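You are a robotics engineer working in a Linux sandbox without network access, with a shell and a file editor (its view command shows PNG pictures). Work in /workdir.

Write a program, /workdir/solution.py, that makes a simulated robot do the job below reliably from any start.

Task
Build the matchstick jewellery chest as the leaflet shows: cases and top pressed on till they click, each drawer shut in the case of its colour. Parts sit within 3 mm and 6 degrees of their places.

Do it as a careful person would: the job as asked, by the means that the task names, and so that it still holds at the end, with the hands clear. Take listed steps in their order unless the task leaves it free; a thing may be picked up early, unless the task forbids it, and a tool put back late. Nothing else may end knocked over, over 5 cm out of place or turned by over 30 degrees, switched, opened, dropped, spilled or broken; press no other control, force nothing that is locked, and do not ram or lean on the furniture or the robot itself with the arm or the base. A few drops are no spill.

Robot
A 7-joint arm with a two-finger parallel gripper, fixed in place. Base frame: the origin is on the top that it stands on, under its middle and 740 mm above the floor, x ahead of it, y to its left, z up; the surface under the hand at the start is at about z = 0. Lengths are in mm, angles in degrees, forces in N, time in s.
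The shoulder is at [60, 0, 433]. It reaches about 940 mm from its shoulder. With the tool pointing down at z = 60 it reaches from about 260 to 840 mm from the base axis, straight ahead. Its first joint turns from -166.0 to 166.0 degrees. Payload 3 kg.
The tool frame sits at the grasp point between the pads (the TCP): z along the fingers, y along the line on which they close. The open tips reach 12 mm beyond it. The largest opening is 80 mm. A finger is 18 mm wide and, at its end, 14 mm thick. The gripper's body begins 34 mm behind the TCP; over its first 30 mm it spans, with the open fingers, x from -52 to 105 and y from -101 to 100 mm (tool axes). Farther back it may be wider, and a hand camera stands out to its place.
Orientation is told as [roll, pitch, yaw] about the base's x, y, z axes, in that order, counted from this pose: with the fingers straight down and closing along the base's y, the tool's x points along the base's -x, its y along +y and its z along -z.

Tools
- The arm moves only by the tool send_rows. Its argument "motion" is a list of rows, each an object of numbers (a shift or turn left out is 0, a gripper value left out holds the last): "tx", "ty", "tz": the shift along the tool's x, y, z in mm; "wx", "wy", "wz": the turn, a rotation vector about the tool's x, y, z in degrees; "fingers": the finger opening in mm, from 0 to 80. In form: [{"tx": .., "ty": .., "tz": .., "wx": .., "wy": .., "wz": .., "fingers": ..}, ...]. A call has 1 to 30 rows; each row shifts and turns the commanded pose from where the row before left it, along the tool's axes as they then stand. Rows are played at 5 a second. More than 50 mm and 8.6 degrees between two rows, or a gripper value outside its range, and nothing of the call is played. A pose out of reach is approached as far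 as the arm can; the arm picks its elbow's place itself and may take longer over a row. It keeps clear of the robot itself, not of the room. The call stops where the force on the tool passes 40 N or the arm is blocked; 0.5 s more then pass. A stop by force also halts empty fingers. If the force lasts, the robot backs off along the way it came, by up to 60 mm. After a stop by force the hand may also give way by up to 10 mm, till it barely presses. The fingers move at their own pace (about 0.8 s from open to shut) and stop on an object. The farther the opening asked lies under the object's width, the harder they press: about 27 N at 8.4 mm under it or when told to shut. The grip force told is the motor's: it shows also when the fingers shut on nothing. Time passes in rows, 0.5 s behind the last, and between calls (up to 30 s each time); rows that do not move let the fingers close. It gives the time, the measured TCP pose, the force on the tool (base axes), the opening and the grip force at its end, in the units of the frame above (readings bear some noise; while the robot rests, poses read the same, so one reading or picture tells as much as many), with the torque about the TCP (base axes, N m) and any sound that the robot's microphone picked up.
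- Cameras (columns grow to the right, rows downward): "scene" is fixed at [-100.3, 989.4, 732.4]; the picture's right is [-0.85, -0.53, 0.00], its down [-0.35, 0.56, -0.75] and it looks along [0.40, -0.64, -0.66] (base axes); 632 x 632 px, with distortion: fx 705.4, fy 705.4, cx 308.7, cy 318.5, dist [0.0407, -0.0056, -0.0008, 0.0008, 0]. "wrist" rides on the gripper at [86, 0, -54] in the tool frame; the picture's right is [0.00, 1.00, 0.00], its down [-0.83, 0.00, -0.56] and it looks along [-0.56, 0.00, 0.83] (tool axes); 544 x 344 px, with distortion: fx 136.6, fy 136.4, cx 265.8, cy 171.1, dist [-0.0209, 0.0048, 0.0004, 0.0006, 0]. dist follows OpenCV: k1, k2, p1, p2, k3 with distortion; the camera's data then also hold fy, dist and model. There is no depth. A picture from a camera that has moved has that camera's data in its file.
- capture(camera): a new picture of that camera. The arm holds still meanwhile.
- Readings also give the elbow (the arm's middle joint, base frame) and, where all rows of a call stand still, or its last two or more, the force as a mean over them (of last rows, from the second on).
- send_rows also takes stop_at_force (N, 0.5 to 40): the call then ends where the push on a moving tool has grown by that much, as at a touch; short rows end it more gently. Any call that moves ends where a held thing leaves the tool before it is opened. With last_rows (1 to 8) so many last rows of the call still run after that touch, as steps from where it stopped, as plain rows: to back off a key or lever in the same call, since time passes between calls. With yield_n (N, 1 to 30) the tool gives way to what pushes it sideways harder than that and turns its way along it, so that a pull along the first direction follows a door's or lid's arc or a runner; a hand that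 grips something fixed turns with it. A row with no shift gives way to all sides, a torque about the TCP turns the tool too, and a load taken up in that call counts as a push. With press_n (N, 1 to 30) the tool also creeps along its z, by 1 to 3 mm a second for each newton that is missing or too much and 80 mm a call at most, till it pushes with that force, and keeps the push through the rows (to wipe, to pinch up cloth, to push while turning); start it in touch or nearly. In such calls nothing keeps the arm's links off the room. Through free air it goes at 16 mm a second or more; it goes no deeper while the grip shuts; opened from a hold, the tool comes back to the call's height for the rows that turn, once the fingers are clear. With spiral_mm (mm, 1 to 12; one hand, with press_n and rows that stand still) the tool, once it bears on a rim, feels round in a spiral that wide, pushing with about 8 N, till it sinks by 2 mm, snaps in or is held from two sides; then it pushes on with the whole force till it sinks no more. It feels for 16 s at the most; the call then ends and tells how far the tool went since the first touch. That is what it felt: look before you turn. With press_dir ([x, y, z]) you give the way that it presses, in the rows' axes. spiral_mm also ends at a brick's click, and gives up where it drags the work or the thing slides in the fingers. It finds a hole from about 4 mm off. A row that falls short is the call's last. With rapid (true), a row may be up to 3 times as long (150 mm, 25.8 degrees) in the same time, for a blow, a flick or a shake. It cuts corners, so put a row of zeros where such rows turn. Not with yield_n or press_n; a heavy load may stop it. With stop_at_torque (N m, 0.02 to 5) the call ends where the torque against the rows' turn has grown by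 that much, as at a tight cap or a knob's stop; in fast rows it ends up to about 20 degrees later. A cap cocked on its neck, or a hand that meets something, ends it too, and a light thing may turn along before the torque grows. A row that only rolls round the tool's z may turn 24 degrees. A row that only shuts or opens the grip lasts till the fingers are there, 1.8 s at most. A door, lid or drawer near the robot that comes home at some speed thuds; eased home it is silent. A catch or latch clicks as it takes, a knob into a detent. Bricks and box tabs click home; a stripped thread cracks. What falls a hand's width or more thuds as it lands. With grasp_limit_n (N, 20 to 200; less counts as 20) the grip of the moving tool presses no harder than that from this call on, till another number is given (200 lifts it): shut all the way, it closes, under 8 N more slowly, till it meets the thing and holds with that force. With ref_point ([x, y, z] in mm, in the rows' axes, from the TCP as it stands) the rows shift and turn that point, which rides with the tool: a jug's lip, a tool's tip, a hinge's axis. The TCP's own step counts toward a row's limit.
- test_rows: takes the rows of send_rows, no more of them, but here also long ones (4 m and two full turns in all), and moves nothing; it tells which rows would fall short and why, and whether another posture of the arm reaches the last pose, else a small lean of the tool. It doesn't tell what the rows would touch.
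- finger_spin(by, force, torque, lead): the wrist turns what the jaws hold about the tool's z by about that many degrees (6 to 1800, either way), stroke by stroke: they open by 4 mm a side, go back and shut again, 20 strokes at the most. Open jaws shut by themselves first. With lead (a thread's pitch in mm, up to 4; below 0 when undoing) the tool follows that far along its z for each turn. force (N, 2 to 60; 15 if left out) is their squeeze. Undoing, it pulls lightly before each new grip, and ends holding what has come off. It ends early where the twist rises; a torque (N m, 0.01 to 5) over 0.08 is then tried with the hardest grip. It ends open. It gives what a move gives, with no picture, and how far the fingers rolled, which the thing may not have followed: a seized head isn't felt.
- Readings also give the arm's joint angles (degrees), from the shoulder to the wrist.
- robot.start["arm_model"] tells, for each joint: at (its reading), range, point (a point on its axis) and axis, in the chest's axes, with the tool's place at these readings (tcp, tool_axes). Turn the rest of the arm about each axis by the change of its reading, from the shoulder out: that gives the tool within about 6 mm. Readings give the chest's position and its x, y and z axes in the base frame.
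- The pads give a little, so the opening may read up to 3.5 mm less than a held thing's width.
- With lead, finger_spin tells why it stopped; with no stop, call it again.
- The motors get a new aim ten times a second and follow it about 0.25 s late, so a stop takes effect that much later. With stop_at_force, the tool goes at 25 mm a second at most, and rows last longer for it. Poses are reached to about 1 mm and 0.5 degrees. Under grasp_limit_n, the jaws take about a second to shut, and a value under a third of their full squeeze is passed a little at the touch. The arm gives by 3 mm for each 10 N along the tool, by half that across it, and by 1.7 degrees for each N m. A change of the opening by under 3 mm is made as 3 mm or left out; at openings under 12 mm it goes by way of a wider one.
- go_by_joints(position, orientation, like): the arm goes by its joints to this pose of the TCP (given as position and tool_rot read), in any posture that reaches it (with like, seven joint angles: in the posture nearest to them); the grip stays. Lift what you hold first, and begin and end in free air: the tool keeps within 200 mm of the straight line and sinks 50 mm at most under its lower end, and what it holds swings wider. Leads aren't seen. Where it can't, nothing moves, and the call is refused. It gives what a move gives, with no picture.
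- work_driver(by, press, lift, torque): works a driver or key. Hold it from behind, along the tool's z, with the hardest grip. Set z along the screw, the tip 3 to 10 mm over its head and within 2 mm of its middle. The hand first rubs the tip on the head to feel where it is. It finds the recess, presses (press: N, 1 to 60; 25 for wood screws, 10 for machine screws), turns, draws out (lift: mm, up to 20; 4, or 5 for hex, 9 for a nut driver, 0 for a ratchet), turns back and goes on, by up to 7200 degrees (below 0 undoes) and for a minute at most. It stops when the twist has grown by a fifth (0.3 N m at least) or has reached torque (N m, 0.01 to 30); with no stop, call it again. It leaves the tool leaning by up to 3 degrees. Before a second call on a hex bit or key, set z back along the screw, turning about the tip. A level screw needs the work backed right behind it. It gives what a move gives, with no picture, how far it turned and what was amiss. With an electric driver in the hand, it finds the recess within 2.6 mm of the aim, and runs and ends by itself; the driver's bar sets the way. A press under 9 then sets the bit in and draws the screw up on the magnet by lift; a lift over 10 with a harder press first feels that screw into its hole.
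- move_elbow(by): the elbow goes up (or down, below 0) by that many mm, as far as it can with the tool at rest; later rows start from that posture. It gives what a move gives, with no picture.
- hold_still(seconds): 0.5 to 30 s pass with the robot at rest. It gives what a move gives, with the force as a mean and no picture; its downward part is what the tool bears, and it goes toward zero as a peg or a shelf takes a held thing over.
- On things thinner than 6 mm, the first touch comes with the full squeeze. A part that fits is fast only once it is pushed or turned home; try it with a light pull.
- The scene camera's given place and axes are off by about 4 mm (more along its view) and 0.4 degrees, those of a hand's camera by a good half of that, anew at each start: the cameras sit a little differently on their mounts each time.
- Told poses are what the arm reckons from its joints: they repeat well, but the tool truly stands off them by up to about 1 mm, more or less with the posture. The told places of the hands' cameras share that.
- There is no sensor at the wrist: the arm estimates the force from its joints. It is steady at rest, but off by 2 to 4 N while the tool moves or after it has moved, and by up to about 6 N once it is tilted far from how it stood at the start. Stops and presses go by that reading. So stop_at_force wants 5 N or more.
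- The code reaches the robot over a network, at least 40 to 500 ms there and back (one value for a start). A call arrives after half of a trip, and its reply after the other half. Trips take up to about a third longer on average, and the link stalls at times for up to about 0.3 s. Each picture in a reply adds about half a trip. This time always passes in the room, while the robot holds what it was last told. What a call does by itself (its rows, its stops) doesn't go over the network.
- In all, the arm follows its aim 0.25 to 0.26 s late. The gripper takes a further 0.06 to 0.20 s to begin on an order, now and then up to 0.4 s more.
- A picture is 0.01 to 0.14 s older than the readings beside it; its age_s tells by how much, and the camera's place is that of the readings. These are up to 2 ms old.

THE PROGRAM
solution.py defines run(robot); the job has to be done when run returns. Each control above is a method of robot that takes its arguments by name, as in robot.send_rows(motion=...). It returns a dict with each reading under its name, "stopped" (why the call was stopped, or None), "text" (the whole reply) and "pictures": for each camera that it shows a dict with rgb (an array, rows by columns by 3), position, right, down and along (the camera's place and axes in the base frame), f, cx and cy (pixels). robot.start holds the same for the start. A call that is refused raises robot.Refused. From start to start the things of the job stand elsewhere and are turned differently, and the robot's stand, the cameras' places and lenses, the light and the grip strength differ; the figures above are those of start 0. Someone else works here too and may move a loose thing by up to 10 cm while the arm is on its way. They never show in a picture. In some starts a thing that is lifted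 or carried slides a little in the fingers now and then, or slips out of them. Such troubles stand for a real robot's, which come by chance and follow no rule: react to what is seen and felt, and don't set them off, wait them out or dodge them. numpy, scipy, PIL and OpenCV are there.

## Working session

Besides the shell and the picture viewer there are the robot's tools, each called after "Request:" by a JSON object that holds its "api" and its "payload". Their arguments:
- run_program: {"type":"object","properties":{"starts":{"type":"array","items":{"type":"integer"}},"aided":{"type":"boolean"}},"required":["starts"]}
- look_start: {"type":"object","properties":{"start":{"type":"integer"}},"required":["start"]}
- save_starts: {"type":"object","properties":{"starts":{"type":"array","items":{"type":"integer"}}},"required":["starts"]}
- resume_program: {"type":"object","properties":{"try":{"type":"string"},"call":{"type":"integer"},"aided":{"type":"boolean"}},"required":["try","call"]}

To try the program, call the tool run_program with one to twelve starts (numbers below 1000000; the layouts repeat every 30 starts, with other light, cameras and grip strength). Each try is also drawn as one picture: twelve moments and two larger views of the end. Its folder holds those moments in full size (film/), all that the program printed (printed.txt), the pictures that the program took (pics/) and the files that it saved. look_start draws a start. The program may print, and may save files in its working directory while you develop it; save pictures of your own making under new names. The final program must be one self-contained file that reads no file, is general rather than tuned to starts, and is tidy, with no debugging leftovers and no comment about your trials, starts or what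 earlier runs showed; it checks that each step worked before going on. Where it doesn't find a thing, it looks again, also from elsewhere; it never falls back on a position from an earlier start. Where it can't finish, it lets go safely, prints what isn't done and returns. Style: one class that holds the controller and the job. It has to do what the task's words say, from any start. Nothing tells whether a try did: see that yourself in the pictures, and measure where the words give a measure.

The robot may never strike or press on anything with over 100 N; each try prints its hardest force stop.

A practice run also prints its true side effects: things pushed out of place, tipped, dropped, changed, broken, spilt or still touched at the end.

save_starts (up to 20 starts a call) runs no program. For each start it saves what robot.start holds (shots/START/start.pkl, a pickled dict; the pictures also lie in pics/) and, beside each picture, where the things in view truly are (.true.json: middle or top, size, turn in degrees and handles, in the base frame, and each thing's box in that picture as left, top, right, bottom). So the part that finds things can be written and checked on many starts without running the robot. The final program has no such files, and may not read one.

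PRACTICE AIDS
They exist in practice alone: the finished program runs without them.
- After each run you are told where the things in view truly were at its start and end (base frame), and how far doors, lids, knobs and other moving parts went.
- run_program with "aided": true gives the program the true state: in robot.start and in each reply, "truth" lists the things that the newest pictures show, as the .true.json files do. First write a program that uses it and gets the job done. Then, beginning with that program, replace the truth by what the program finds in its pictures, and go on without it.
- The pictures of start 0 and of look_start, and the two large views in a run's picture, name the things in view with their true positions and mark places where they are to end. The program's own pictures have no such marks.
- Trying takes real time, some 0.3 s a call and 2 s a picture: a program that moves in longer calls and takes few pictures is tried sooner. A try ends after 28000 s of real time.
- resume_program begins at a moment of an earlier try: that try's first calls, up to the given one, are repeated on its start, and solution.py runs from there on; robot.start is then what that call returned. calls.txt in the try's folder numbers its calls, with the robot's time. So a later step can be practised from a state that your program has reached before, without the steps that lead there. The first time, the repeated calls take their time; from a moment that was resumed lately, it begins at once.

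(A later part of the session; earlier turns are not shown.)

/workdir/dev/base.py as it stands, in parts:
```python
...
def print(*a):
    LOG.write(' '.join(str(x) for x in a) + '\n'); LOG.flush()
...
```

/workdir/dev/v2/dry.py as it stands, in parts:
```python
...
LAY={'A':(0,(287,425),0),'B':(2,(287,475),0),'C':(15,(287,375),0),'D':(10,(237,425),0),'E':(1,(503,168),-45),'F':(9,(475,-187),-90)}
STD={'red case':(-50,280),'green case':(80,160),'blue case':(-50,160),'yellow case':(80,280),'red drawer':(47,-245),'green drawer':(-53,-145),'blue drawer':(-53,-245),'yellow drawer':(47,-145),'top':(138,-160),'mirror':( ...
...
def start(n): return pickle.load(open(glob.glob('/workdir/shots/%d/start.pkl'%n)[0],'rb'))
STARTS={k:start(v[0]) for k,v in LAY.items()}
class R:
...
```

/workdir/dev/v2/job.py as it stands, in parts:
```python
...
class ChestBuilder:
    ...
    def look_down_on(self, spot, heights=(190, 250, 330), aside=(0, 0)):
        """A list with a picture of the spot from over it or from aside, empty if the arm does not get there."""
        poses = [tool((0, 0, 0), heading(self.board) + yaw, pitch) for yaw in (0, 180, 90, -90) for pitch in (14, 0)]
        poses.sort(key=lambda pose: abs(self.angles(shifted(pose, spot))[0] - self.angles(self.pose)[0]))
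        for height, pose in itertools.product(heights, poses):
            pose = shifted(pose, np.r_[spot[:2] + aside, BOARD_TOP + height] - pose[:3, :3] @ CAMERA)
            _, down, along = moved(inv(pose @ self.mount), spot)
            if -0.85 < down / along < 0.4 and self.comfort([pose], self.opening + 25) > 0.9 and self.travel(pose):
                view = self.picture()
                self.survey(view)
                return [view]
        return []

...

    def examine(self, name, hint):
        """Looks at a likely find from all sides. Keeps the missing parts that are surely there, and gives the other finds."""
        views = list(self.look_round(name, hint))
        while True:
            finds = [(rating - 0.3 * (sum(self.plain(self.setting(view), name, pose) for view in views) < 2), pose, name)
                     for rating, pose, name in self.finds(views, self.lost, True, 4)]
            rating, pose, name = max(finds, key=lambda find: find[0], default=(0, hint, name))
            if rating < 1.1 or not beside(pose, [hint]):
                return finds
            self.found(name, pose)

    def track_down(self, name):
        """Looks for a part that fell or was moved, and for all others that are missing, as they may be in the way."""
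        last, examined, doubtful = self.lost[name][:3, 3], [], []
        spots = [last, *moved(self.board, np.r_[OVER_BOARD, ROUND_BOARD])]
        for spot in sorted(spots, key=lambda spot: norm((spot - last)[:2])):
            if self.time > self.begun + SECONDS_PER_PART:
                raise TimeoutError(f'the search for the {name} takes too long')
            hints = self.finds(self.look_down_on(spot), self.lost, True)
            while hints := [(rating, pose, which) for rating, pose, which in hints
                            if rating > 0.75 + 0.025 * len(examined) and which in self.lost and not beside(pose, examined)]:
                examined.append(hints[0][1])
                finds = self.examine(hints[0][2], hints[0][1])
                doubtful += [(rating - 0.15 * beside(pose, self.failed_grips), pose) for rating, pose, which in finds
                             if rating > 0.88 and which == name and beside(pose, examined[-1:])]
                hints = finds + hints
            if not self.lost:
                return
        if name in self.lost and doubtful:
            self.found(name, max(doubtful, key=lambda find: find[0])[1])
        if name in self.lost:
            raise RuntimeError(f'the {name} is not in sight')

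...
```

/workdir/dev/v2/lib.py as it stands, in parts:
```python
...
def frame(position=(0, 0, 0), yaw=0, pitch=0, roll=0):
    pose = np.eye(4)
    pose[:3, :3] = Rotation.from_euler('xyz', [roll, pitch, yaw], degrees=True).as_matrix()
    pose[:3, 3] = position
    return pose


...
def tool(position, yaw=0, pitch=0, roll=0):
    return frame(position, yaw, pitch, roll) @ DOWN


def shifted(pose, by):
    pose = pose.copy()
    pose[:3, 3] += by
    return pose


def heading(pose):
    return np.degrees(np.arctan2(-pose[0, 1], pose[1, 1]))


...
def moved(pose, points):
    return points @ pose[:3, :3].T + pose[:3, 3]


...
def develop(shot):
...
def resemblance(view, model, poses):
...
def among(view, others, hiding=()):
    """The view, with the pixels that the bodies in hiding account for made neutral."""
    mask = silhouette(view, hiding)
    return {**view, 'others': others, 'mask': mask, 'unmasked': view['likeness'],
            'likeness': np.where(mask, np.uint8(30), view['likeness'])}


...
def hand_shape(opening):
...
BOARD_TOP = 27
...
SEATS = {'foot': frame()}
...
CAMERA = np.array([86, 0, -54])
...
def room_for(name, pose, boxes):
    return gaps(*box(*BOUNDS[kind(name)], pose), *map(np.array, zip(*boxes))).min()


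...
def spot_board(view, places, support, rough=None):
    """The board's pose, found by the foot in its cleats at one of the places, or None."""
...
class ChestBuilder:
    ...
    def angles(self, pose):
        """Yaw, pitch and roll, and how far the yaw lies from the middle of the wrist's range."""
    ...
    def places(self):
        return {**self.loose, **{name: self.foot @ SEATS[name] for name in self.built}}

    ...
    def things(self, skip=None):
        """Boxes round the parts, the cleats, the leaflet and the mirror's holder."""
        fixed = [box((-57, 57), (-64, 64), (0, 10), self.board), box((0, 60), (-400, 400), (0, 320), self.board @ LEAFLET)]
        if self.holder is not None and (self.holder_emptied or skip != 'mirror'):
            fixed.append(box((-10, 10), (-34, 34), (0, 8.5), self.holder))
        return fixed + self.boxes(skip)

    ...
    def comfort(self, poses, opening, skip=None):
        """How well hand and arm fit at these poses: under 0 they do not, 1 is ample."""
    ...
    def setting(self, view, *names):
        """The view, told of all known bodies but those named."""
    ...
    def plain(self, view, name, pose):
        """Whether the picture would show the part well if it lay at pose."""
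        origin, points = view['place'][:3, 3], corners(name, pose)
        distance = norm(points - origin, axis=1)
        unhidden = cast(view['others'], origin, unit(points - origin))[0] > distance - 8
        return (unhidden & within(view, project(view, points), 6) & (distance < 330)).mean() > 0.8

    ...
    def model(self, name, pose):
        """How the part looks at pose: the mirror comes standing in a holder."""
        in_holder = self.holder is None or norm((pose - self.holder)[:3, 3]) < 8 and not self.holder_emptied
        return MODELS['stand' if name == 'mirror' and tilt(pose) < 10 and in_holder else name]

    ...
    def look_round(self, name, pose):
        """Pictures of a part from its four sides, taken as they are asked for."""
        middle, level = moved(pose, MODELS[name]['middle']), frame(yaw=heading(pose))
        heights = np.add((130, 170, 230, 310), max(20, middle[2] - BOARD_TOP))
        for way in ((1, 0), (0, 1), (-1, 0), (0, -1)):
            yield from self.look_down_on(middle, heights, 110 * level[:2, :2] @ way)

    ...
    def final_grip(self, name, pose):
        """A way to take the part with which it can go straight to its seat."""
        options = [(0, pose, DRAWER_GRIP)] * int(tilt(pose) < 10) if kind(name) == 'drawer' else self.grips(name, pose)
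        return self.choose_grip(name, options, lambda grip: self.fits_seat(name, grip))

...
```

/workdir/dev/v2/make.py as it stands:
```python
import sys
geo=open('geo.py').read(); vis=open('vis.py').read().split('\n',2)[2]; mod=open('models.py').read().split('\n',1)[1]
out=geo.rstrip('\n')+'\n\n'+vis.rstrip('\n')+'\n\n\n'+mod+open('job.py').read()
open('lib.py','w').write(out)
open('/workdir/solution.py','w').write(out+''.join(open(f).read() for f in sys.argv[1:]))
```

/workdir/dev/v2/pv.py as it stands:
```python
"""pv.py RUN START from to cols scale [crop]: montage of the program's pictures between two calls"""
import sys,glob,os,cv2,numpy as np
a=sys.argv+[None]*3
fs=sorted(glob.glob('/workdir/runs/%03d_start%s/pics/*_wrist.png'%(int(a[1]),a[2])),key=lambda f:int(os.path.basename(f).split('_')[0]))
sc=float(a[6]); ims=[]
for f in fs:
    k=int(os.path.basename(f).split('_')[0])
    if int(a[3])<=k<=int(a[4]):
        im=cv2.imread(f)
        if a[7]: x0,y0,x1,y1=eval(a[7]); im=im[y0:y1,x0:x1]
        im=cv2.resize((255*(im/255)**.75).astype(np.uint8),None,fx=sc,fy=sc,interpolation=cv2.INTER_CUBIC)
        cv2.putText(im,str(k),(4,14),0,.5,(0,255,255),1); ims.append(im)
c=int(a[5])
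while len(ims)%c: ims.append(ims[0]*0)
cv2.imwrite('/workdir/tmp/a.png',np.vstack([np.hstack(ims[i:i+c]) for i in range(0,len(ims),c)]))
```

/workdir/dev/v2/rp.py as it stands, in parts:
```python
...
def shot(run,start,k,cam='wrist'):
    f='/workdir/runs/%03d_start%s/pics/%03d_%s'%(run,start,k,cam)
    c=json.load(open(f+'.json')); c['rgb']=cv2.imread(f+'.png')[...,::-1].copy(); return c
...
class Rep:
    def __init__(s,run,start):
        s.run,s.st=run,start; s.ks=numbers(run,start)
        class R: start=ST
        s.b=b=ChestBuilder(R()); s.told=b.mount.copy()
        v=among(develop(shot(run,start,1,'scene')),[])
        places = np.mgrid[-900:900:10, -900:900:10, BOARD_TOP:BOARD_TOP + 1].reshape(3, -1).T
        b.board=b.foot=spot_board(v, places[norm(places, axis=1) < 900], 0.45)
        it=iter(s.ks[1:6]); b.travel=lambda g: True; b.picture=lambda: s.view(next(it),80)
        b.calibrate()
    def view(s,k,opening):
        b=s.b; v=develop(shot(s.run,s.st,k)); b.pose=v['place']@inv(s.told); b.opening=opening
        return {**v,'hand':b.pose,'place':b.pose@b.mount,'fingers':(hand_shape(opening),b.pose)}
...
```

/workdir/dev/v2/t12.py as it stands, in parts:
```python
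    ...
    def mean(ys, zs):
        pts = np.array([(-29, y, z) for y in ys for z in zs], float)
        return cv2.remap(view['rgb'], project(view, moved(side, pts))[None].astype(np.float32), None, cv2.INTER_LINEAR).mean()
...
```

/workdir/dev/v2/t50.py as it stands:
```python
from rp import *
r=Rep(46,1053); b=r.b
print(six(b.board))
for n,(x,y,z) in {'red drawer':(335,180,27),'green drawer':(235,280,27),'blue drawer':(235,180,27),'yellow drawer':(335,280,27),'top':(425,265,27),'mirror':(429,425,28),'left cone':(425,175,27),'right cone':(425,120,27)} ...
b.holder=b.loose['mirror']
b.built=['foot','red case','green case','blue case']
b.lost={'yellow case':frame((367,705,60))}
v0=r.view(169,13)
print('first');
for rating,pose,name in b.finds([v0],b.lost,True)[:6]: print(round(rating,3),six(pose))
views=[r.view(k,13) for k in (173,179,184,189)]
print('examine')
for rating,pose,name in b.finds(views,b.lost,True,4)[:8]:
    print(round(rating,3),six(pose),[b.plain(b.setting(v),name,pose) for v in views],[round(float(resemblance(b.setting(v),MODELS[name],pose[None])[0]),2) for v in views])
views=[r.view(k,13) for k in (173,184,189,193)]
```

```bash
cd /workdir/dev/v2; export OMP_NUM_THREADS=1; ls /workdir/runs/046_start1053/pics | sort -n | head -20 | tr '\n' ' '; head -12 /workdir/runs/046_start1053/calls.txt | tr '\n' ';'
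python - <<'E'
import re
s=open('rp.py').read()
s=s.replace("""        it=iter(s.ks[1:6]);""","""        o=1
        if b.board is None:
            o=2; b.board=b.foot=spot_board(among(develop(shot(run,start,s.ks[1])),[]), places[norm(places, axis=1) < 900], 0.45)
        it=iter(s.ks[o:o+5]);""")
open('rp.py','w').write(s)
E
python t50.py
```

```text
000_scene.json 000_scene.png 000_wrist.json 000_wrist.png 001_scene.json 001_scene.png 002_wrist.json 002_wrist.png 008_wrist.json 008_wrist.png 014_wrist.json 014_wrist.png 019_wrist.json 019_wrist.png 025_wrist.json 025_wrist.png 031_wrist.json 031_wrist.png 036_wrist.json 036_wrist.png 1 0.2 s capture;2 6.5 s capture;3 10.8 s test_rows;4 13.4 s send_rows;5 14.5 s hold_still;6 14.6 s capture;7 16.7 s test_rows;8 19.1 s send_rows;9 20.0 s move_elbow;10 21.1 s hold_still;11 21.2 s capture;12 21.4 s test_rows;[287.7 425.6  27.4   0.    0.   -0.2]
first
1.237 [364.8 706.5  29.8   3.7   0.8   1.1]
1.228 [365.3 704.9  27.6   0.    0.    1. ]
1.223 [364.8 703.7  29.8  -2.9   0.8   1. ]
0.881 [311.4 489.  161.9 163.4  29.6  18.3]
0.703 [323.8 486.6 139.1  30.6 -68.5  -8.5]
0.693 [326.8 492.2 141.5  36.8 -69.8  -0.3]
examine
1.151 [365.8 704.   28.3  -3.3  -0.2   1. ] [np.False_, np.False_, np.True_, np.True_] [0.64, 0.64, 0.89, 0.79]
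1.102 [365.7 705.2  27.7   0.    0.    1.3] [np.False_, np.False_, np.True_, np.True_] [0.64, 0.64, 0.89, 0.77]
1.08 [365.9 704.   28.3  -3.3  -0.6   0.7] [np.False_, np.False_, np.True_, np.True_] [0.64, 0.64, 0.89, 0.79]
1.029 [366.1 705.1  28.1   0.5  -0.6 -88.9] [np.False_, np.False_, np.True_, np.True_] [0.64, 0.56, 0.89, 0.8]
1.007 [366.2 706.1  28.4   1.8   0.2 -89. ] [np.False_, np.False_, np.True_, np.True_] [0.63, 0.56, 0.88, 0.79]
0.959 [366.  700.7  32.5 -10.7  -3.9  -3.7] [np.False_, np.False_, np.True_, np.True_] [0.55, 0.57, 0.74, 0.75]
0.864 [365.9 706.   60.4 179.9   4.6  -0. ] [np.False_, np.False_, np.True_, np.True_] [0.58, 0.55, 0.74, 0.7]
0.842 [ 366.4  705.    60.2 -178.3   -3.9    4.6] [np.False_, np.False_, np.True_, np.True_] [0.61, 0.57, 0.73, 0.71]
```

```bash
cd /workdir/dev/v2; export OMP_NUM_THREADS=1; cat > t51.py <<'E'
from rp import *
r=Rep(46,1053); b=r.b
for n,(x,y,z) in {'red drawer':(335,180,27),'green drawer':(235,280,27),'blue drawer':(235,180,27),'yellow drawer':(335,280,27),'top':(425,265,27),'mirror':(429,425,28),'left cone':(425,175,27),'right cone':(425,120,27)}.items(): b.loose[n]=frame((x+.5,y+.5,z+.4))
b.holder=b.loose['mirror']
b.built=['foot','red case','green case','blue case']
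b.loose['yellow case']=frame((365.5,705,27.6),1)
for k in r.ks:
    if 160<k<560:
        v=r.view(k,13); out=[]
        for name,pose in b.loose.items():
            if b.plain(b.setting(v,name),name,pose):
                s=resemblance(b.setting(v,name),b.model(name,pose),pose[None])[0]
                if s<0.56: out.append('%s %.2f'%(name,s))
        print(k,np.round(v['place'][:3,3]),out)
E
python t51.py
```

```text
169 [369. 705. 220.] []
173 [476. 705. 180.] []
179 [254. 704. 180.] []
184 [366. 596. 180.] []
189 [260. 736. 197.] []
193 [333. 599. 197.] []
197 [474. 671. 197.] []
203 [424. 520. 278.] []
208 [285. 593. 277.] []
212 [211. 454. 277.] []
217 [349. 382. 277.] ['mirror 0.48']
222 [540. 424. 192.] ['top 0.55']
226 [431. 535. 192.] []
230 [319. 425. 192.] []
235 [429. 314. 191.] []
240 [112. 400. 186.] []
244 [239. 311. 226.] []
249 [330. 436. 186.] []
253 [204. 526. 186.] []
259 [409. 625. 219.] []
264 [249. 686. 220.] []
269 [356. 424. 220.] []
273 [ 77. 646. 219.] []
277 [216. 426. 220.] []
282 [462. 403. 189.] []
287 [384. 540. 189.] []
291 [249. 459. 188.] []
295 [326. 326. 189.] []
300 [ 76. 427. 219.] []
304 [226. 195. 219.] []
308 [416. 164. 219.] []
314 [316.  -2. 219.] []
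323 [370. 705. 219.] []
329 [477. 707. 179.] []
333 [254. 704. 180.] []
337 [367. 596. 179.] []
341 [357. 383. 274.] ['mirror 0.46']
346 [419. 523. 275.] []
350 [276. 588. 276.] []
354 [214. 446. 276.] []
359 [348. 603. 189.] []
364 [472. 697. 190.] []
368 [252. 725. 188.] []
373 [407. 627. 219.] []
377 [322. 441. 187.] []
381 [426. 325. 187.] []
385 [544. 425. 187.] []
390 [440. 542. 187.] []
396 [542. 426. 193.] ['top 0.54']
400 [431. 536. 194.] []
404 [319. 425. 194.] []
408 [429. 315. 194.] []
413 [227. 519. 187.] []
417 [114. 409. 186.] []
421 [224. 301. 226.] []
425 [334. 407. 186.] []
430 [247. 687. 220.] []
435 [357. 427. 220.] []
439 [ 77. 647. 219.] []
443 [217. 425. 219.] []
449 [345. 318. 194.] []
453 [467. 410. 193.] []
458 [371. 536. 194.] []
462 [250. 439. 195.] []
466 [ 78. 425. 220.] []
471 [226. 196. 220.] []
477 [416. 164. 219.] []
482 [316.  -3. 219.] []
489 [366. 582.  96.] []
501 [228. 578. 212.] []
511 [199. 575. 208.] ['yellow case 0.16']
515 [239. 576. 219.] []
519 [105. 579. 188.] []
523 [213. 467. 188.] []
527 [325. 574. 188.] []
531 [217. 688. 188.] []
538 [240. 579. 209.] []
547 [221. 455. 107.] ['yellow case 0.16']
551 [225. 576. 212.] ['yellow case 0.15']
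```

```bash
cd /workdir/dev/v2; python pv.py 46 1053 240 400 6 0.47
```

```text
(no output)
```

View /workdir/tmp/a.png

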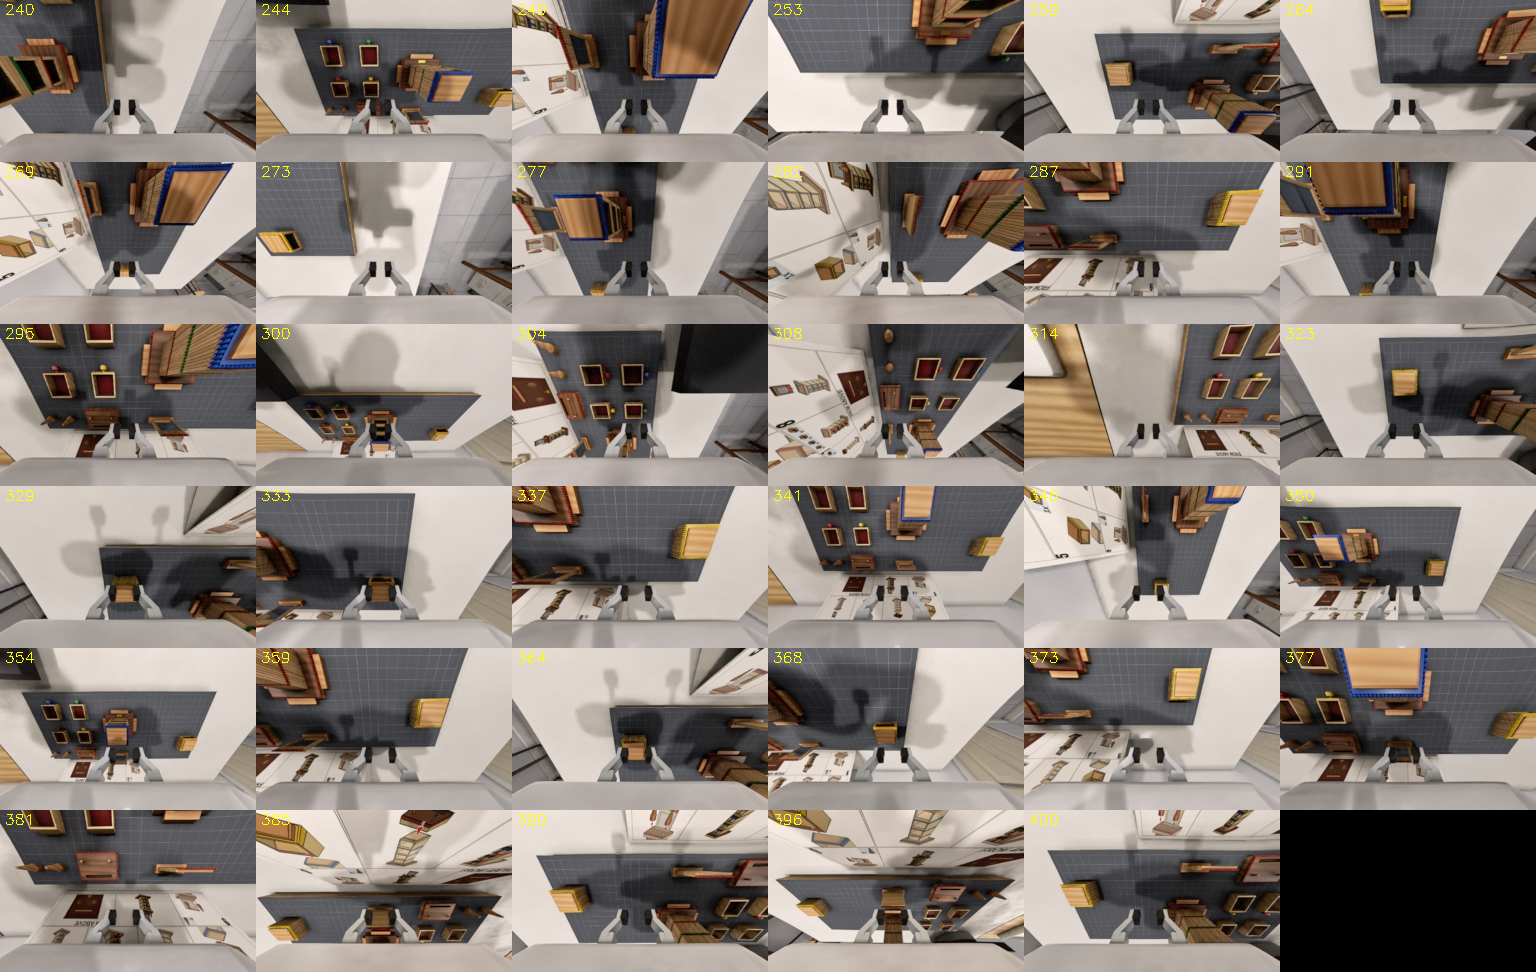

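```bash
cd /workdir/dev/v2; cp job.py job_046.py; sed -n 1,60p dry.py; cat exp5.py
```

```text
"""Kinematic dry runs: dry.py MODE N [kinds]   MODE: std | moved | upright | tumbled"""
import sys,time,pickle,collections,traceback
from lib import *
np.set_printoptions(suppress=True,precision=0,linewidth=200)
LAY={'A':(0,(287,425),0),'B':(2,(287,475),0),'C':(15,(287,375),0),'D':(10,(237,425),0),'E':(1,(503,168),-45),'F':(9,(475,-187),-90)}
STD={'red case':(-50,280),'green case':(80,160),'blue case':(-50,160),'yellow case':(80,280),'red drawer':(47,-245),'green drawer':(-53,-145),'blue drawer':(-53,-245),'yellow drawer':(47,-145),'top':(138,-160),'mirror':(142,0),'left cone':(138,-250),'right cone':(138,-305)}
import glob
def start(n): return pickle.load(open(glob.glob('/workdir/shots/%d/start.pkl'%n)[0],'rb'))
STARTS={k:start(v[0]) for k,v in LAY.items()}
class R:
    Refused=KeyError
    def __init__(s,st): s.start=st; s.b=None
    def test_rows(s,motion):
        q,p=s.b.joints,s.b.aim
        for row in motion:
            n=p@twist(np.array([row[k] for k in ('tx','ty','tz','wx','wy','wz')]))
            for w in blend(p,n,(.25,.5,.75,1)): q=step(q,w)
            p=n
            if short(q,p): s.b.notes.append('t'); return {'text':'fall short'}
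        return {'text':''}
    def hold_still(s,seconds): return s.reply()
    def reply(s):
        b=s.b; t=Rotation.from_matrix((b.pose@DOWN)[:3,:3]).as_euler('xyz',degrees=True)
        return {'tool_rot':t,'position':b.pose[:3,3],'ft_force':(0,0,0),'opening':b.opening,'joint angles':b.joints,'text':'','stopped':None,'time_s':0}
    def move_elbow(s,by):
        b=s.b
        for sg in (1,-1):
            prev=None
            for _ in range(60):
                q0=b.joints; n=np.linalg.svd(jac(q0,b.pose)[0])[2][-1]; n=n*sg*np.sign(n[0]) if prev is None else n*np.sign(n@prev); prev=n
                q=step(q0+3*n,b.pose)
                if fk(q)[2][3,2]<fk(q0)[2][3,2]+0.02 or (q<=LO).any() or (q>=HI).any(): break
                b.joints=q
        return s.reply()
AM=STARTS['A']['arm_model']; LO,HI=np.array(AM['range']).T
def fk(q):
    link,ax,pt=frame((0,0,433.2)),[],[]
    for a,p,d in zip(np.array(AM['axis']),np.array(AM['point']),q-np.array(AM['at'])):
        t=cv2.Rodrigues(np.radians(d)*a)[0]; link=link@np.r_[np.c_[t,p-t@p],[(0,0,0,1)]]; ax.append(link[:3,:3]@a); pt.append(moved(link,p))
    return link@np.r_[np.r_[AM['tool_axes'],[AM['tcp']]].T,[(0,0,0,1)]],np.array(ax),np.array(pt)
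def jac(q,pose):
    here,ax,pt=fk(q)
    return np.c_[np.radians(np.cross(ax,here[:3,3]-pt)),ax].T,np.r_[(pose-here)[:3,3],here[:3,:3]@turn_between(here,pose)]
def step(q,pose):
    for _ in range(3):
        J,e=jac(q,pose); d=np.linalg.pinv(J)@e; out=(q+d<LO)|(q+d>HI)
        if out.any():
            fix=np.where(out,np.clip(q+d,LO,HI)-q,0); d=fix+np.linalg.pinv(J*~out,1e-3)@(e-J@fix)
        q=np.clip(q+d*min(1,20/np.abs(d).max()),LO,HI)
    return q
def short(q,pose): return np.abs(jac(q,pose)[1]).max()>2
class Dry(ChestBuilder):
    def __init__(s,lay):
        r=R(STARTS[lay]); super().__init__(r); r.b=s; _,xy,yaw=LAY[lay]
        s.board=s.foot=frame((*xy,27),yaw); s.holder=s.board@frame((142,0,0)); s.world={n:s.board@frame((*p,0)) for n,p in STD.items()}; s.notes=[]; s.rows=0; s.takes=0
    def play(s,rows,**o):
        lo,hi=np.array(s.robot.start['arm_model']['range']).T
        for row in rows:
            s.rows+=1
            if 'fingers' in row:

class Dropping(Logged):
    chance = {'case': 0, 'drawer': 0, 'top': 0.6, 'mirror': 1, 'cone': 0.35}; dropping = False
    def bring(self, name, offset):
        self.done = getattr(self, 'done', [])
        self.dice = getattr(self, 'dice', None) or np.random.default_rng(int(self.robot.start['pictures']['scene']['f'] * 1000))
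        self.dropping = name not in self.done and self.dice.random() < self.chance[kind(name)]
        self.done.append(name)
        try: return super().bring(name, offset)
        finally: self.dropping = False
    def play(self, rows, **options):
        if not self.dropping: return super().play(rows, **options)
        self.dropping = False; name = self.held
        k = int(self.dice.uniform(0.05, 0.9) * (len(rows) - 2)); k0 = max(k - 8, 1); super().play(rows[:k0])
        rest = [dict(r) for r in rows[k0:k + 2]] + [{}]; rest[max(0, len(rest) - 4)]['fingers'] = float(min(80, self.opening + 14))
        self.held = None; super().play(rest); self.fingers(0); self.held = name
        log('DROP', name, '%d/%d' % (k, len(rows)), vec(inv(self.board) @ self.pose @ self.in_hand)[:3], '#%d' % self.robot.n)
        self.aim = self.pose
        raise RuntimeError('dropped')
def run(robot):
    try: Dropping(Spy(robot)).build(); log('END cpu %.0f' % time.process_time())
    except Exception: log(traceback.format_exc())
```

```bash
cd /workdir/dev/v2; export OMP_NUM_THREADS=1; sed -n 60,140p dry.py | cut -c1-220; cat > t52.py <<'E'
"""how many side views show a dropped part plainly, by the limit on its place in the picture"""
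import sys; sys.argv=['x','none','0']
src=open('dry.py').read(); exec(src[:src.index('class Dry')])
rng=np.random.default_rng(1)
class B(ChestBuilder):
    def travel(s,g): s.pose=s.aim=g; return True
    def survey(s,v): pass
    def picture(s):
        v=develop(s.robot.start['pictures']['wrist']) if not hasattr(s,'v') else s.v; s.v=v
        return {**v,'hand':s.pose,'place':s.pose@s.mount,'fingers':(hand_shape(s.opening),s.pose)}
    def look_down_on(self, spot, heights=(190, 250, 330), aside=(0, 0)):
        poses = [tool((0, 0, 0), heading(self.board) + yaw, pitch) for yaw in (0, 180, 90, -90) for pitch in (14, 0)]
        poses.sort(key=lambda pose: abs(self.angles(shifted(pose, spot))[0] - self.angles(self.pose)[0]))
        for height, pose in itertools.product(heights, poses):
            pose = shifted(pose, np.r_[spot[:2] + aside, BOARD_TOP + height] - pose[:3, :3] @ CAMERA)
            _, down, along = moved(inv(pose @ self.mount), spot)
            if -0.85 < down / along < self.limit and self.comfort([pose], self.opening + 25) > 0.9 and self.travel(pose):
                return [self.picture()]
        return []
res=collections.defaultdict(list)
for t in range(150):
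    lay='ABCDEF'[t%6]; b=B(R(STARTS[lay])); _,xy,yaw=LAY[lay]
    b.board=b.foot=frame((*xy,27),yaw); b.holder=b.board@frame((142,0,0)); names=list(SEATS); k=rng.integers(1,13); name=names[k]
    b.built=names[:k]; b.loose={n:b.board@frame((*STD[n],0)) for n in names[k+1:]}; b.opening=13
    while True:
        pose=b.board@frame((*rng.uniform((-100,-320),(160,320)),0),rng.uniform(0,360))
        if room_for(name,pose,b.things(name))>2: break
    b.lost={name:pose}; p0=b.pose
    for b.limit in (0.4,0.25,0.15,0.05,-0.05):
        b.pose=p0; b.look_down_on(pose[:3,3])
        vs=list(b.look_round(name,pose)); res[b.limit].append((len(vs),sum(b.plain(b.setting(v),name,pose) for v in vs),np.mean([v['place'][2,3] for v in vs])))
for l,r in res.items():
    r=np.array(r); print(l,'views %.2f plain %.2f  <2: %d  <3: %d height %.0f'%(r[:,0].mean(),r[:,1].mean(),(r[:,1]<2).sum(),(r[:,1]<3).sum(),np.nanmean(r[:,2])))
E
python t52.py
```

```text
            if 'fingers' in row:
                s.opening=row['fingers'] or (s.target or 0)
            elif row:
                s.pose=s.pose@twist(np.array([row[k] for k in ('tx','ty','tz','wx','wy','wz')])); s.joints=step(s.joints,s.pose)
                if short(s.joints,s.pose): s.notes.append('LIMIT %s'%s.joints); s.aim=s.pose; raise RuntimeError('limit')
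    target=None
    def picture(s): return {'x':1}
    def setting(s,v,*n): return v
    def locate(s,views,name,pose): return 1,pose
    def survey(s,v,skip=None): pass
    def shows(s,*a): return True
    def track_down(s,n): s.find(0,[n])
    def find(s,views,names,least=0):
        for n in list(names):
            if n in s.lost: s.loose[n]=s.lost.pop(n)
    def see_held(s,v): return True
    def seems_seated(s,n): return True
    def see_chest(s,v): return s.foot
    def see_placed(s,n,v): return np.eye(4)
    def push_clear(s,n):
        p=s.loose[n]; s.notes.append('push'); M=s.move; G=[]
        def mv(goal,*a,**k): G.append(goal); return M(goal,*a,**k)
        s.move=mv
        try: super().push_clear(n)
        finally: del s.move
        d=(G[1]-G[0])[:3,3]; s.lost[n]=shifted(p,d*(1-10/norm(d))); s.lost[n][2,3]+=27-corners(n,p)[:,2].min()
    def push_down(s,f,free): s.nudge((0,0,-DEPTHS[kind(s.held)]-1.5)) if f==7 else 0; s.clicked=kind(s.held) in CLICKING
    def take(s,name,*a):
        s.target=width(name,a[1]); s.takes+=1
        if s.takes>(25 if len(s.world_names)>1 else 7): raise OSError('loop')
        try: return super().take(name,*a)
        finally: s.target=None
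    def travel(s,goal):
        r=super().travel(goal)
        if abs(s.joints[4])-s.joints[5]>85: s.notes.append('awk%s'%s.joints[4:6])
        if not r: s.notes.append('noway%s%s'%(moved(inv(s.board),goal[:3,3]),np.array(s.angles(goal))[:2]))
        return r
def scenario(mode,k,kinds):
    g=np.random.default_rng(k); lay='AAABCDDEF'[k%9] if mode!='std' else 'ABCDEF'[k%6]; b=Dry(lay); b.random=g; names=list(SEATS)[1:]
    if mode=='std': b.loose=dict(b.world); return b,names,lay
    name=g.choice([n for n in names if kind(n) in kinds]); i=names.index(name); b.built+=names[:i]; b.loose={n:b.world[n] for n in names[i+1:]}
    for _ in range(1000):
        tl=(0,0)
        if mode=='moved':
            a=g.uniform(0,7); p=np.array(STD[name])+g.uniform(50,100)*np.array([np.cos(a),np.sin(a)]); yaw=g.uniform(-6,6)
        else:
            p=np.array(STD[name])*g.uniform(0,1)+g.normal(0,45,2); yaw=g.normal(0,25) if mode=='upright' else g.uniform(0,360)
            if mode=='tumbled': T=TUMBLES[kind(name)]; tl=T[g.integers(len(T))]
            if mode=='near': T=((0,0),(0,0))*(kind(name) not in ('mirror','cone'))+TUMBLES[kind(name)][:2 if name=='mirror' else 9]; tl=T[g.integers(len(T))]; p=g.normal(0,60,2)
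        pose=b.board@frame((*p,0),yaw)@resting(name,*tl)
        if -100<p[0]<160 and abs(p[1])<320 and room_for(name,pose,b.obstacles(name)[2:])>(10 if mode=='moved' else 1) and (mode!='near' or room_for(name,pose,b.things(name)[:1])<12): break
    else: return None,None,None
    b.loose[name]=pose; b.opening=60
    b.travel(b.board@(tool((-79,0,130),180,60) if kind(name)=='drawer' else tool((0,0,260 if i>8 else 190),0,0))); b.notes=[]; b.rows=0
    return b,[name],'%s %s at %s yaw %.0f tilt %s room %.0f'%(lay,name,p,yaw,tl,room_for(name,pose,b.obstacles(name)[2:]))
if __name__=='__main__':
    mode=sys.argv[1]; ks=eval(sys.argv[2]); ks=range(ks) if isinstance(ks,int) else ks; kinds=sys.argv[3].split(',') if len(sys.argv)>3 else list(WIDTHS); tot=collections.Counter(); T=[]
    import lib; 
    for k in ks:
        b,names,txt=scenario(mode,k,kinds)
        if b is None: continue
        b.world_names=names; lib.print=lambda t: b.notes.append(t[9:]); t=time.time()
        try:
            for n in names: b.fit_part(n)
            ok=True
        except (RuntimeError,OSError) as e: ok=False; b.notes.append(str(e))
        tot[kind(names[0]),ok]+=1; T.append(time.time()-t); tot['takes',b.takes]+=1
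        if not ok or mode=='std' or any(n not in 'st' for n in b.notes): print(k,'ok' if ok else 'FAIL',txt,'takes',b.takes,'rows',b.rows,'%.0fs'%T[-1],str(dict(collections.Counter(b.notes)))[:170],flush=True)
    print(sorted(tot.items()),'time med %.1f max %.1f'%(np.median(T),max(T)))
0.4 views 3.57 plain 3.05  <2: 9  <3: 40 height 192
0.25 views 3.56 plain 3.46  <2: 6  <3: 22 height 193
0.15 views 3.56 plain 3.47  <2: 7  <3: 21 height 193
0.05 views 3.56 plain 3.45  <2: 7  <3: 23 height 197
-0.05 views 3.53 plain 3.44  <2: 7  <3: 24 height 205
numpy/_core/fromnumeric.py:3860: RuntimeWarning: Mean of empty slice.
  return _methods._mean(a, axis=axis, dtype=dtype,
numpy/_core/_methods.py:144: RuntimeWarning: invalid value encountered in scalar divide
  ret = ret.dtype.type(ret / rcount)
```

```bash
cd /workdir/dev/v2; export OMP_NUM_THREADS=1; python - <<'E' 2>&1 | grep -v -i warn
s=open('t52.py').read()
s=s.replace("(0.4,0.25,0.15,0.05,-0.05)","(0.2,)").replace("range(150)","range(400)").replace("b.look_down_on(pose[:3,3])","top=b.look_down_on(pose[:3,3])")
s=s.replace("for l,r in res","""        if res[b.limit][-1][1]<2: print(lay,name,moved(inv(b.board),pose[:3,3]),res[b.limit][-1][:2],'top',[bool(b.plain(b.setting(v),name,pose)) for v in top],'grip',bool(b.final_grip(name,pose)))
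for l,r in res""")
exec(s)
E
```

```text
  return _methods._mean(a, axis=axis, dtype=dtype,
  ret = ret.dtype.type(ret / rcount)
D right cone [ -94. -314.    0.] (0, 0) top [] grip False
C left cone [ -36. -181.    0.] (3, np.int64(1)) top [True] grip True
D yellow drawer [ -61. -313.    0.] (1, np.int64(1)) top [] grip False
B red drawer [130. 319.   0.] (1, np.int64(1)) top [] grip False
B red case [156. 259.   0.] (2, np.int64(1)) top [True] grip True
F blue drawer [ -88. -172.    0.] (2, np.int64(1)) top [True] grip False
D yellow drawer [ -93. -223.    0.] (2, np.int64(1)) top [] grip False
D left cone [ -76. -275.    0.] (1, np.int64(1)) top [] grip False
F blue drawer [ -95. -256.    0.] (2, np.int64(1)) top [] grip False
B yellow drawer [136. 264.   0.] (2, np.int64(1)) top [True] grip False
C mirror [ -78. -284.    0.] (1, np.int64(1)) top [] grip True
D red case [ -26. -314.    0.] (1, np.int64(1)) top [] grip True
F green drawer [ -63. -303.    0.] (2, np.int64(1)) top [] grip False
F green drawer [ -91. -314.    0.] (0, 0) top [] grip False
D red case [ -18. -302.    0.] (1, np.int64(1)) top [] grip True
E right cone [ -75. -306.    0.] (2, np.int64(1)) top [] grip True
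A blue case [ -71. -317.    0.] (1, np.int64(1)) top [] grip True
E red drawer [ -59. -312.    0.] (1, np.int64(1)) top [] grip False
B top [ 68. 280.   0.] (2, np.int64(1)) top [True] grip False
0.2 views 3.54 plain 3.43  <2: 19  <3: 62 height 192
```

```bash
cd /workdir/dev/v2; export OMP_NUM_THREADS=1; python - <<'E'
s=open('job.py').read()
def rep(a,b):
    global s
    assert s.count(a)==1,a
    s=s.replace(a,b)
rep("-0.85 < down / along < 0.4 and","-0.85 < down / along < 0.2 and")
rep('''    def examine(self, name, hint):
        """Looks at a likely find from all sides. Keeps the missing parts that are surely there, and gives the other finds."""
        views = list(self.look_round(name, hint))
        while True:
            finds = [(rating - 0.3 * (sum(self.plain(self.setting(view), name, pose) for view in views) < 2), pose, name)
''','''    def seen_twice(self, views, name, pose):
        return sum(self.plain(self.setting(view), name, pose) for view in views) > 1

    def examine(self, name, hint, overhead):
        """Looks at a likely find from all sides. Keeps the missing parts that are surely there, and gives the other finds."""
        views = list(self.look_round(name, hint))
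        if not self.seen_twice(views, name, hint):
            views += overhead
        while True:
            finds = [(rating - 0.3 * (not self.seen_twice(views, name, pose)), pose, name)
''')
rep('''            hints = self.finds(self.look_down_on(spot), self.lost, True)
''','''            overhead = self.look_down_on(spot)
            hints = self.finds(overhead, self.lost, True)
''')
rep("self.examine(hints[0][2], hints[0][1])","self.examine(hints[0][2], hints[0][1], overhead)")
open('job.py','w').write(s)
E
grep -n "examine\|look_down_on" spy.py; cat ../lg.sh; sed -i "s/chance = {.*}; dropping/chance = {'case': 0.5, 'drawer': 0.25, 'top': 0.4, 'mirror': 0.3, 'cone': 0.4}; dropping/" exp5.py; head -3 exp5.py; python make.py spy.py exp5.py; python -c "import ast;ast.parse(open('/workdir/solution.py').read())"
```

```text
40:        tag = next((f for f in st if f in ('calibrate', 'seems_seated', 'look_down_on', 'take', 'put_down', 'put_on', 'shut', 'recover', 'line_up', 'bring', 'feed', 'slide_in')), st[0])
#!/bin/bash
for d in /workdir/runs/$1_${2:-*}; do echo == $(basename $d); grep -v -E "^  (held|chest|fed|pushed True)|^ hover.* err|^take|^PLACED.*(err|BAD)|^  FOUND [0-9] |^  FOUND 1[0-4] .*cone.* err|^mount|test would|^PRINT Trouble: dropped|^  pushed False \[[-0-9. ]* -?[012]\.[0-9]? *\] " $d/log.txt | cut -c1-150 | head -${3:-30}; done

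class Dropping(Logged):
    chance = {'case': 0.5, 'drawer': 0.25, 'top': 0.4, 'mirror': 0.3, 'cone': 0.4}; dropping = False
```

Request:
{"api": "run_program", "payload": {"starts": [1053,1060,1061,1062,1069,1081], "aided": true}}

```text
start 1053: the program ran to its end; ended at 1527 s after 812 calls; force stops 0; side effects: none; picture: runs/047_start1053/film.png
truly, at the start (base frame, mm): red little drawer middle [328.0, 180.0, 36.0], turned -90.0 degrees; green little drawer middle [228.0, 280.0, 36.0], turned -90.0 degrees; blue little drawer middle [228.0, 180.0, 36.0], turned -90.0 degrees; yellow little drawer middle [328.0, 280.0, 36.0], turned -90.0 degrees; little mirror middle [429.0, 425.0, 60.0], turned -90.0 degrees; ring cone middle [425.0, 175.0, 45.0], turned -90.0 degrees; ring cone middle [425.0, 120.0, 45.0], turned -90.0 degrees; red drawer case middle [237.0, 705.0, 44.0], turned -90.0 degrees; green drawer case middle [367.0, 585.0, 44.0], turned -90.0 degrees; blue drawer case middle [237.0, 585.0, 44.0], turned -90.0 degrees; yellow drawer case middle [367.0, 705.0, 44.0], turned -90.0 degrees; chest top middle [425.0, 265.0, 40.0], turned -90.0 degrees; chest foot middle [287.0, 425.0, 36.0], turned -90.0 degrees; drawer work board middle [317.0, 425.0, 19.0], turned -90.0 degrees
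truly, at the end (base frame, mm): little mirror middle [306.0, 425.0, 202.0], turned -90.0 degrees; ring cone middle [276.0, 452.0, 194.0], turned -31.0 degrees; ring cone middle [275.0, 398.0, 194.0], turned -9.0 degrees; chest top middle [287.0, 425.0, 174.0], turned -90.0 degrees; chest foot middle [287.0, 425.0, 36.0], turned -90.0 degrees; drawer work board middle [317.0, 425.0, 19.0], turned -90.0 degrees; jewellery chest leaflet middle [591.0, 347.0, 133.0], turned -90.0 degrees

start 1060: the program ran to its end; ended at 1729 s after 891 calls; force stops 0; side effects: none; picture: runs/047_start1060/film.png
truly, at the start (base frame, mm): red little drawer middle [278.0, 180.0, 36.0], turned -90.0 degrees; green little drawer middle [178.0, 280.0, 36.0], turned -90.0 degrees; blue little drawer middle [178.0, 180.0, 36.0], turned -90.0 degrees; yellow little drawer middle [278.0, 280.0, 36.0], turned -90.0 degrees; little mirror middle [379.0, 425.0, 60.0], turned -90.0 degrees; ring cone middle [375.0, 175.0, 45.0], turned -90.0 degrees; ring cone middle [375.0, 120.0, 45.0], turned -90.0 degrees; red drawer case middle [187.0, 705.0, 44.0], turned -90.0 degrees; green drawer case middle [317.0, 585.0, 44.0], turned -90.0 degrees; blue drawer case middle [187.0, 585.0, 44.0], turned -90.0 degrees; yellow drawer case middle [317.0, 705.0, 44.0], turned -90.0 degrees; chest top middle [375.0, 265.0, 40.0], turned -90.0 degrees; chest foot middle [237.0, 425.0, 36.0], turned -90.0 degrees; jewellery chest leaflet middle [545.0, 338.0, 133.0], turned -91.0 degrees; drawer work board middle [267.0, 425.0, 19.0], turned -90.0 degrees
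truly, at the end (base frame, mm): red little drawer middle [229.0, 425.0, 58.0], turned -90.0 degrees; green little drawer middle [228.0, 425.0, 88.0], turned -90.0 degrees; blue little drawer middle [229.0, 425.0, 118.0], turned -90.0 degrees; yellow little drawer middle [229.0, 425.0, 148.0], turned -90.0 degrees; little mirror middle [256.0, 425.0, 202.0], turned -90.0 degrees; ring cone middle [226.0, 398.0, 194.0], turned 11.0 degrees; ring cone middle [226.0, 452.0, 194.0], turned 137.0 degrees; red drawer case middle [237.0, 425.0, 58.0], turned -90.0 degrees; green drawer case middle [237.0, 425.0, 88.0], turned -90.0 degrees; blue drawer case middle [237.0, 425.0, 118.0], turned -90.0 degrees; yellow drawer case middle [237.0, 425.0, 148.0], turned -90.0 degrees; chest top middle [237.0, 425.0, 174.0], turned -90.0 degrees; chest foot middle [237.0, 425.0, 36.0], turned -90.0 degrees; drawer work board middle [267.0, 425.0, 19.0], turned -90.0 degrees; jewellery chest leaflet middle [545.0, 338.0, 133.0], turned -91.0 degrees

start 1061: the program ran to its end; ended at 1448 s after 747 calls; force stops 0; side effects: none; picture: runs/047_start1061/film.png
truly, at the start (base frame, mm): red little drawer middle [328.0, 180.0, 36.0], turned -90.0 degrees; green little drawer middle [228.0, 280.0, 36.0], turned -90.0 degrees; blue little drawer middle [228.0, 180.0, 36.0], turned -90.0 degrees; yellow little drawer middle [328.0, 280.0, 36.0], turned -90.0 degrees; little mirror middle [429.0, 425.0, 60.0], turned -90.0 degrees; ring cone middle [425.0, 175.0, 45.0], turned -90.0 degrees; ring cone middle [425.0, 120.0, 45.0], turned -90.0 degrees; red drawer case middle [237.0, 705.0, 44.0], turned -90.0 degrees; green drawer case middle [367.0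, 585.0, 44.0], turned -90.0 degrees; blue drawer case middle [237.0, 585.0, 44.0], turned -90.0 degrees; yellow drawer case middle [367.0, 705.0, 44.0], turned -90.0 degrees; chest top middle [425.0, 265.0, 40.0], turned -90.0 degrees; jewellery chest leaflet middle [592.0, 419.0, 133.0], turned -93.0 degrees; chest foot middle [287.0, 425.0, 36.0], turned -90.0 degrees; drawer work board middle [317.0, 425.0, 19.0], turned -90.0 degrees
truly, at the end (base frame, mm): red little drawer middle [279.0, 426.0, 58.0], turned -90.0 degrees; green little drawer middle [279.0, 425.0, 88.0], turned -90.0 degrees; blue little drawer middle [279.0, 425.0, 118.0], turned -90.0 degrees; yellow little drawer middle [279.0, 425.0, 148.0], turned -90.0 degrees; little mirror middle [306.0, 425.0, 202.0], turned -90.0 degrees; ring cone middle [276.0, 399.0, 194.0], turned -29.0 degrees; ring cone middle [277.0, 453.0, 194.0], turned 129.0 degrees; red drawer case middle [287.0, 426.0, 58.0], turned -90.0 degrees; green drawer case middle [287.0, 426.0, 88.0], turned -90.0 degrees; blue drawer case middle [287.0, 426.0, 118.0], turned -90.0 degrees; yellow drawer case middle [287.0, 426.0, 148.0], turned -90.0 degrees; chest top middle [287.0, 426.0, 174.0], turned -90.0 degrees; chest foot middle [287.0, 426.0, 36.0], turned -90.0 degrees; drawer work board middle [317.0, 425.0, 19.0], turned -90.0 degrees; jewellery chest leaflet middle [592.0, 419.0, 133.0], turned -93.0 degrees

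start 1062: the program ran to its end; ended at 1330 s after 720 calls; force stops 0; side effects: none; picture: runs/047_start1062/film.png
truly, at the start (base frame, mm): red little drawer middle [328.0, 180.0, 36.0], turned -90.0 degrees; green little drawer middle [228.0, 280.0, 36.0], turned -90.0 degrees; blue little drawer middle [228.0, 180.0, 36.0], turned -90.0 degrees; yellow little drawer middle [328.0, 280.0, 36.0], turned -90.0 degrees; little mirror middle [429.0, 425.0, 60.0], turned -90.0 degrees; ring cone middle [425.0, 175.0, 45.0], turned -90.0 degrees; ring cone middle [425.0, 120.0, 45.0], turned -90.0 degrees; red drawer case middle [237.0, 705.0, 44.0], turned -90.0 degrees; green drawer case middle [367.0, 585.0, 44.0], turned -90.0 degrees; blue drawer case middle [237.0, 585.0, 44.0], turned -90.0 degrees; yellow drawer case middle [367.0, 705.0, 44.0], turned -90.0 degrees; chest top middle [425.0, 265.0, 40.0], turned -90.0 degrees; chest foot middle [287.0, 425.0, 36.0], turned -90.0 degrees; drawer work board middle [317.0, 425.0, 19.0], turned -90.0 degrees; jewellery chest leaflet middle [591.0, 450.0, 133.0], turned -90.0 degrees
truly, at the end (base frame, mm): red little drawer middle [278.0, 426.0, 58.0], turned -90.0 degrees; green little drawer middle [278.0, 426.0, 88.0], turned -90.0 degrees; blue little drawer middle [278.0, 425.0, 118.0], turned -90.0 degrees; yellow little drawer middle [278.0, 426.0, 148.0], turned -90.0 degrees; little mirror middle [306.0, 426.0, 202.0], turned -89.0 degrees; ring cone middle [275.0, 452.0, 194.0], turned -23.0 degrees; ring cone middle [275.0, 399.0, 194.0], turned 90.0 degrees; red drawer case middle [287.0, 426.0, 58.0], turned -90.0 degrees; green drawer case middle [287.0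, 426.0, 88.0], turned -90.0 degrees; blue drawer case middle [287.0, 426.0, 118.0], turned -90.0 degrees; yellow drawer case middle [287.0, 426.0, 148.0], turned -90.0 degrees; chest top middle [287.0, 426.0, 174.0], turned -90.0 degrees; chest foot middle [287.0, 426.0, 36.0], turned -90.0 degrees; drawer work board middle [317.0, 425.0, 19.0], turned -90.0 degrees; jewellery chest leaflet middle [591.0, 450.0, 133.0], turned -90.0 degrees

start 1069: the program ran to its end; ended at 3358 s after 3149 calls; force stops 0; side effects: none; picture: runs/047_start1069/film.png
truly, at the start (base frame, mm): red little drawer middle [328.0, 180.0, 36.0], turned -90.0 degrees; green little drawer middle [228.0, 280.0, 36.0], turned -90.0 degrees; blue little drawer middle [228.0, 180.0, 36.0], turned -90.0 degrees; yellow little drawer middle [328.0, 280.0, 36.0], turned -90.0 degrees; little mirror middle [429.0, 425.0, 60.0], turned -90.0 degrees; ring cone middle [425.0, 175.0, 45.0], turned -90.0 degrees; ring cone middle [425.0, 120.0, 45.0], turned -90.0 degrees; red drawer case middle [237.0, 705.0, 44.0], turned -90.0 degrees; green drawer case middle [367.0, 585.0, 44.0], turned -90.0 degrees; blue drawer case middle [237.0, 585.0, 44.0], turned -90.0 degrees; yellow drawer case middle [367.0, 705.0, 44.0], turned -90.0 degrees; chest top middle [425.0, 265.0, 40.0], turned -90.0 degrees; chest foot middle [287.0, 425.0, 36.0], turned -90.0 degrees; drawer work board middle [317.0, 425.0, 19.0], turned -90.0 degrees; jewellery chest leaflet middle [597.0, 398.0, 133.0], turned -89.0 degrees
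truly, at the end (base frame, mm): red little drawer middle [279.0, 425.0, 58.0], turned -90.0 degrees; green little drawer middle [279.0, 425.0, 88.0], turned -90.0 degrees; blue little drawer middle [279.0, 425.0, 118.0], turned -89.0 degrees; yellow little drawer middle [278.0, 425.0, 148.0], turned -89.0 degrees; little mirror middle [303.0, 425.0, 202.0], turned -89.0 degrees; red drawer case middle [287.0, 425.0, 58.0], turned -90.0 degrees; green drawer case middle [287.0, 425.0, 88.0], turned -90.0 degrees; blue drawer case middle [287.0, 425.0, 118.0], turned -89.0 degrees; yellow drawer case middle [287.0, 425.0, 148.0], turned -89.0 degrees; chest top middle [287.0, 425.0, 174.0], turned -89.0 degrees; chest foot middle [287.0, 425.0, 36.0], turned -90.0 degrees; drawer work board middle [317.0, 425.0, 19.0], turned -90.0 degrees; jewellery chest leaflet middle [597.0, 398.0, 133.0], turned -89.0 degrees

start 1081: the program ran to its end; ended at 1118 s after 632 calls; force stops 0; side effects: none; picture: runs/047_start1081/film.png
truly, at the start (base frame, mm): red little drawer middle [359.0, -34.0, 36.0], turned -135.0 degrees; green little drawer middle [360.0, 107.0, 36.0], turned -135.0 degrees; blue little drawer middle [289.0, 36.0, 36.0], turned -135.0 degrees; yellow little drawer middle [430.0, 36.0, 36.0], turned -135.0 degrees; little mirror middle [604.0, 68.0, 60.0], turned -135.0 degrees; ring cone middle [424.0, -106.0, 45.0], turned -135.0 degrees; ring cone middle [385.0, -145.0, 45.0], turned -135.0 degrees; red drawer case middle [666.0, 401.0, 44.0], turned -135.0 degrees; green drawer case middle [673.0, 225.0, 44.0], turned -135.0 degrees; blue drawer case middle [581.0, 317.0, 44.0], turned -135.0 degrees; yellow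 drawer case middle [758.0, 310.0, 44.0], turned -135.0 degrees; chest top middle [488.0, -43.0, 40.0], turned -135.0 degrees; chest foot middle [503.0, 168.0, 36.0], turned -135.0 degrees; drawer work board middle [525.0, 147.0, 19.0], turned -135.0 degrees; jewellery chest leaflet middle [747.0, -15.0, 133.0], turned -137.0 degrees
truly, at the end (base frame, mm): red little drawer middle [498.0, 174.0, 58.0], turned -135.0 degrees; green little drawer middle [498.0, 174.0, 88.0], turned -136.0 degrees; blue little drawer middle [498.0, 175.0, 118.0], turned -135.0 degrees; yellow little drawer middle [498.0, 174.0, 148.0], turned -135.0 degrees; little mirror middle [517.0, 154.0, 202.0], turned -135.0 degrees; ring cone middle [477.0, 158.0, 194.0], turned -59.0 degrees; ring cone middle [515.0, 195.0, 194.0], turned 77.0 degrees; red drawer case middle [504.0, 168.0, 58.0], turned -135.0 degrees; green drawer case middle [504.0, 168.0, 88.0], turned -136.0 degrees; blue drawer case middle [504.0, 168.0, 118.0], turned -136.0 degrees; yellow drawer case middle [504.0, 168.0, 148.0], turned -136.0 degrees; chest top middle [504.0, 168.0, 174.0], turned -136.0 degrees; chest foot middle [504.0, 168.0, 36.0], turned -135.0 degrees; drawer work board middle [525.0, 147.0, 19.0], turned -135.0 degrees; jewellery chest leaflet middle [747.0, -15.0, 133.0], turned -137.0 degrees
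```

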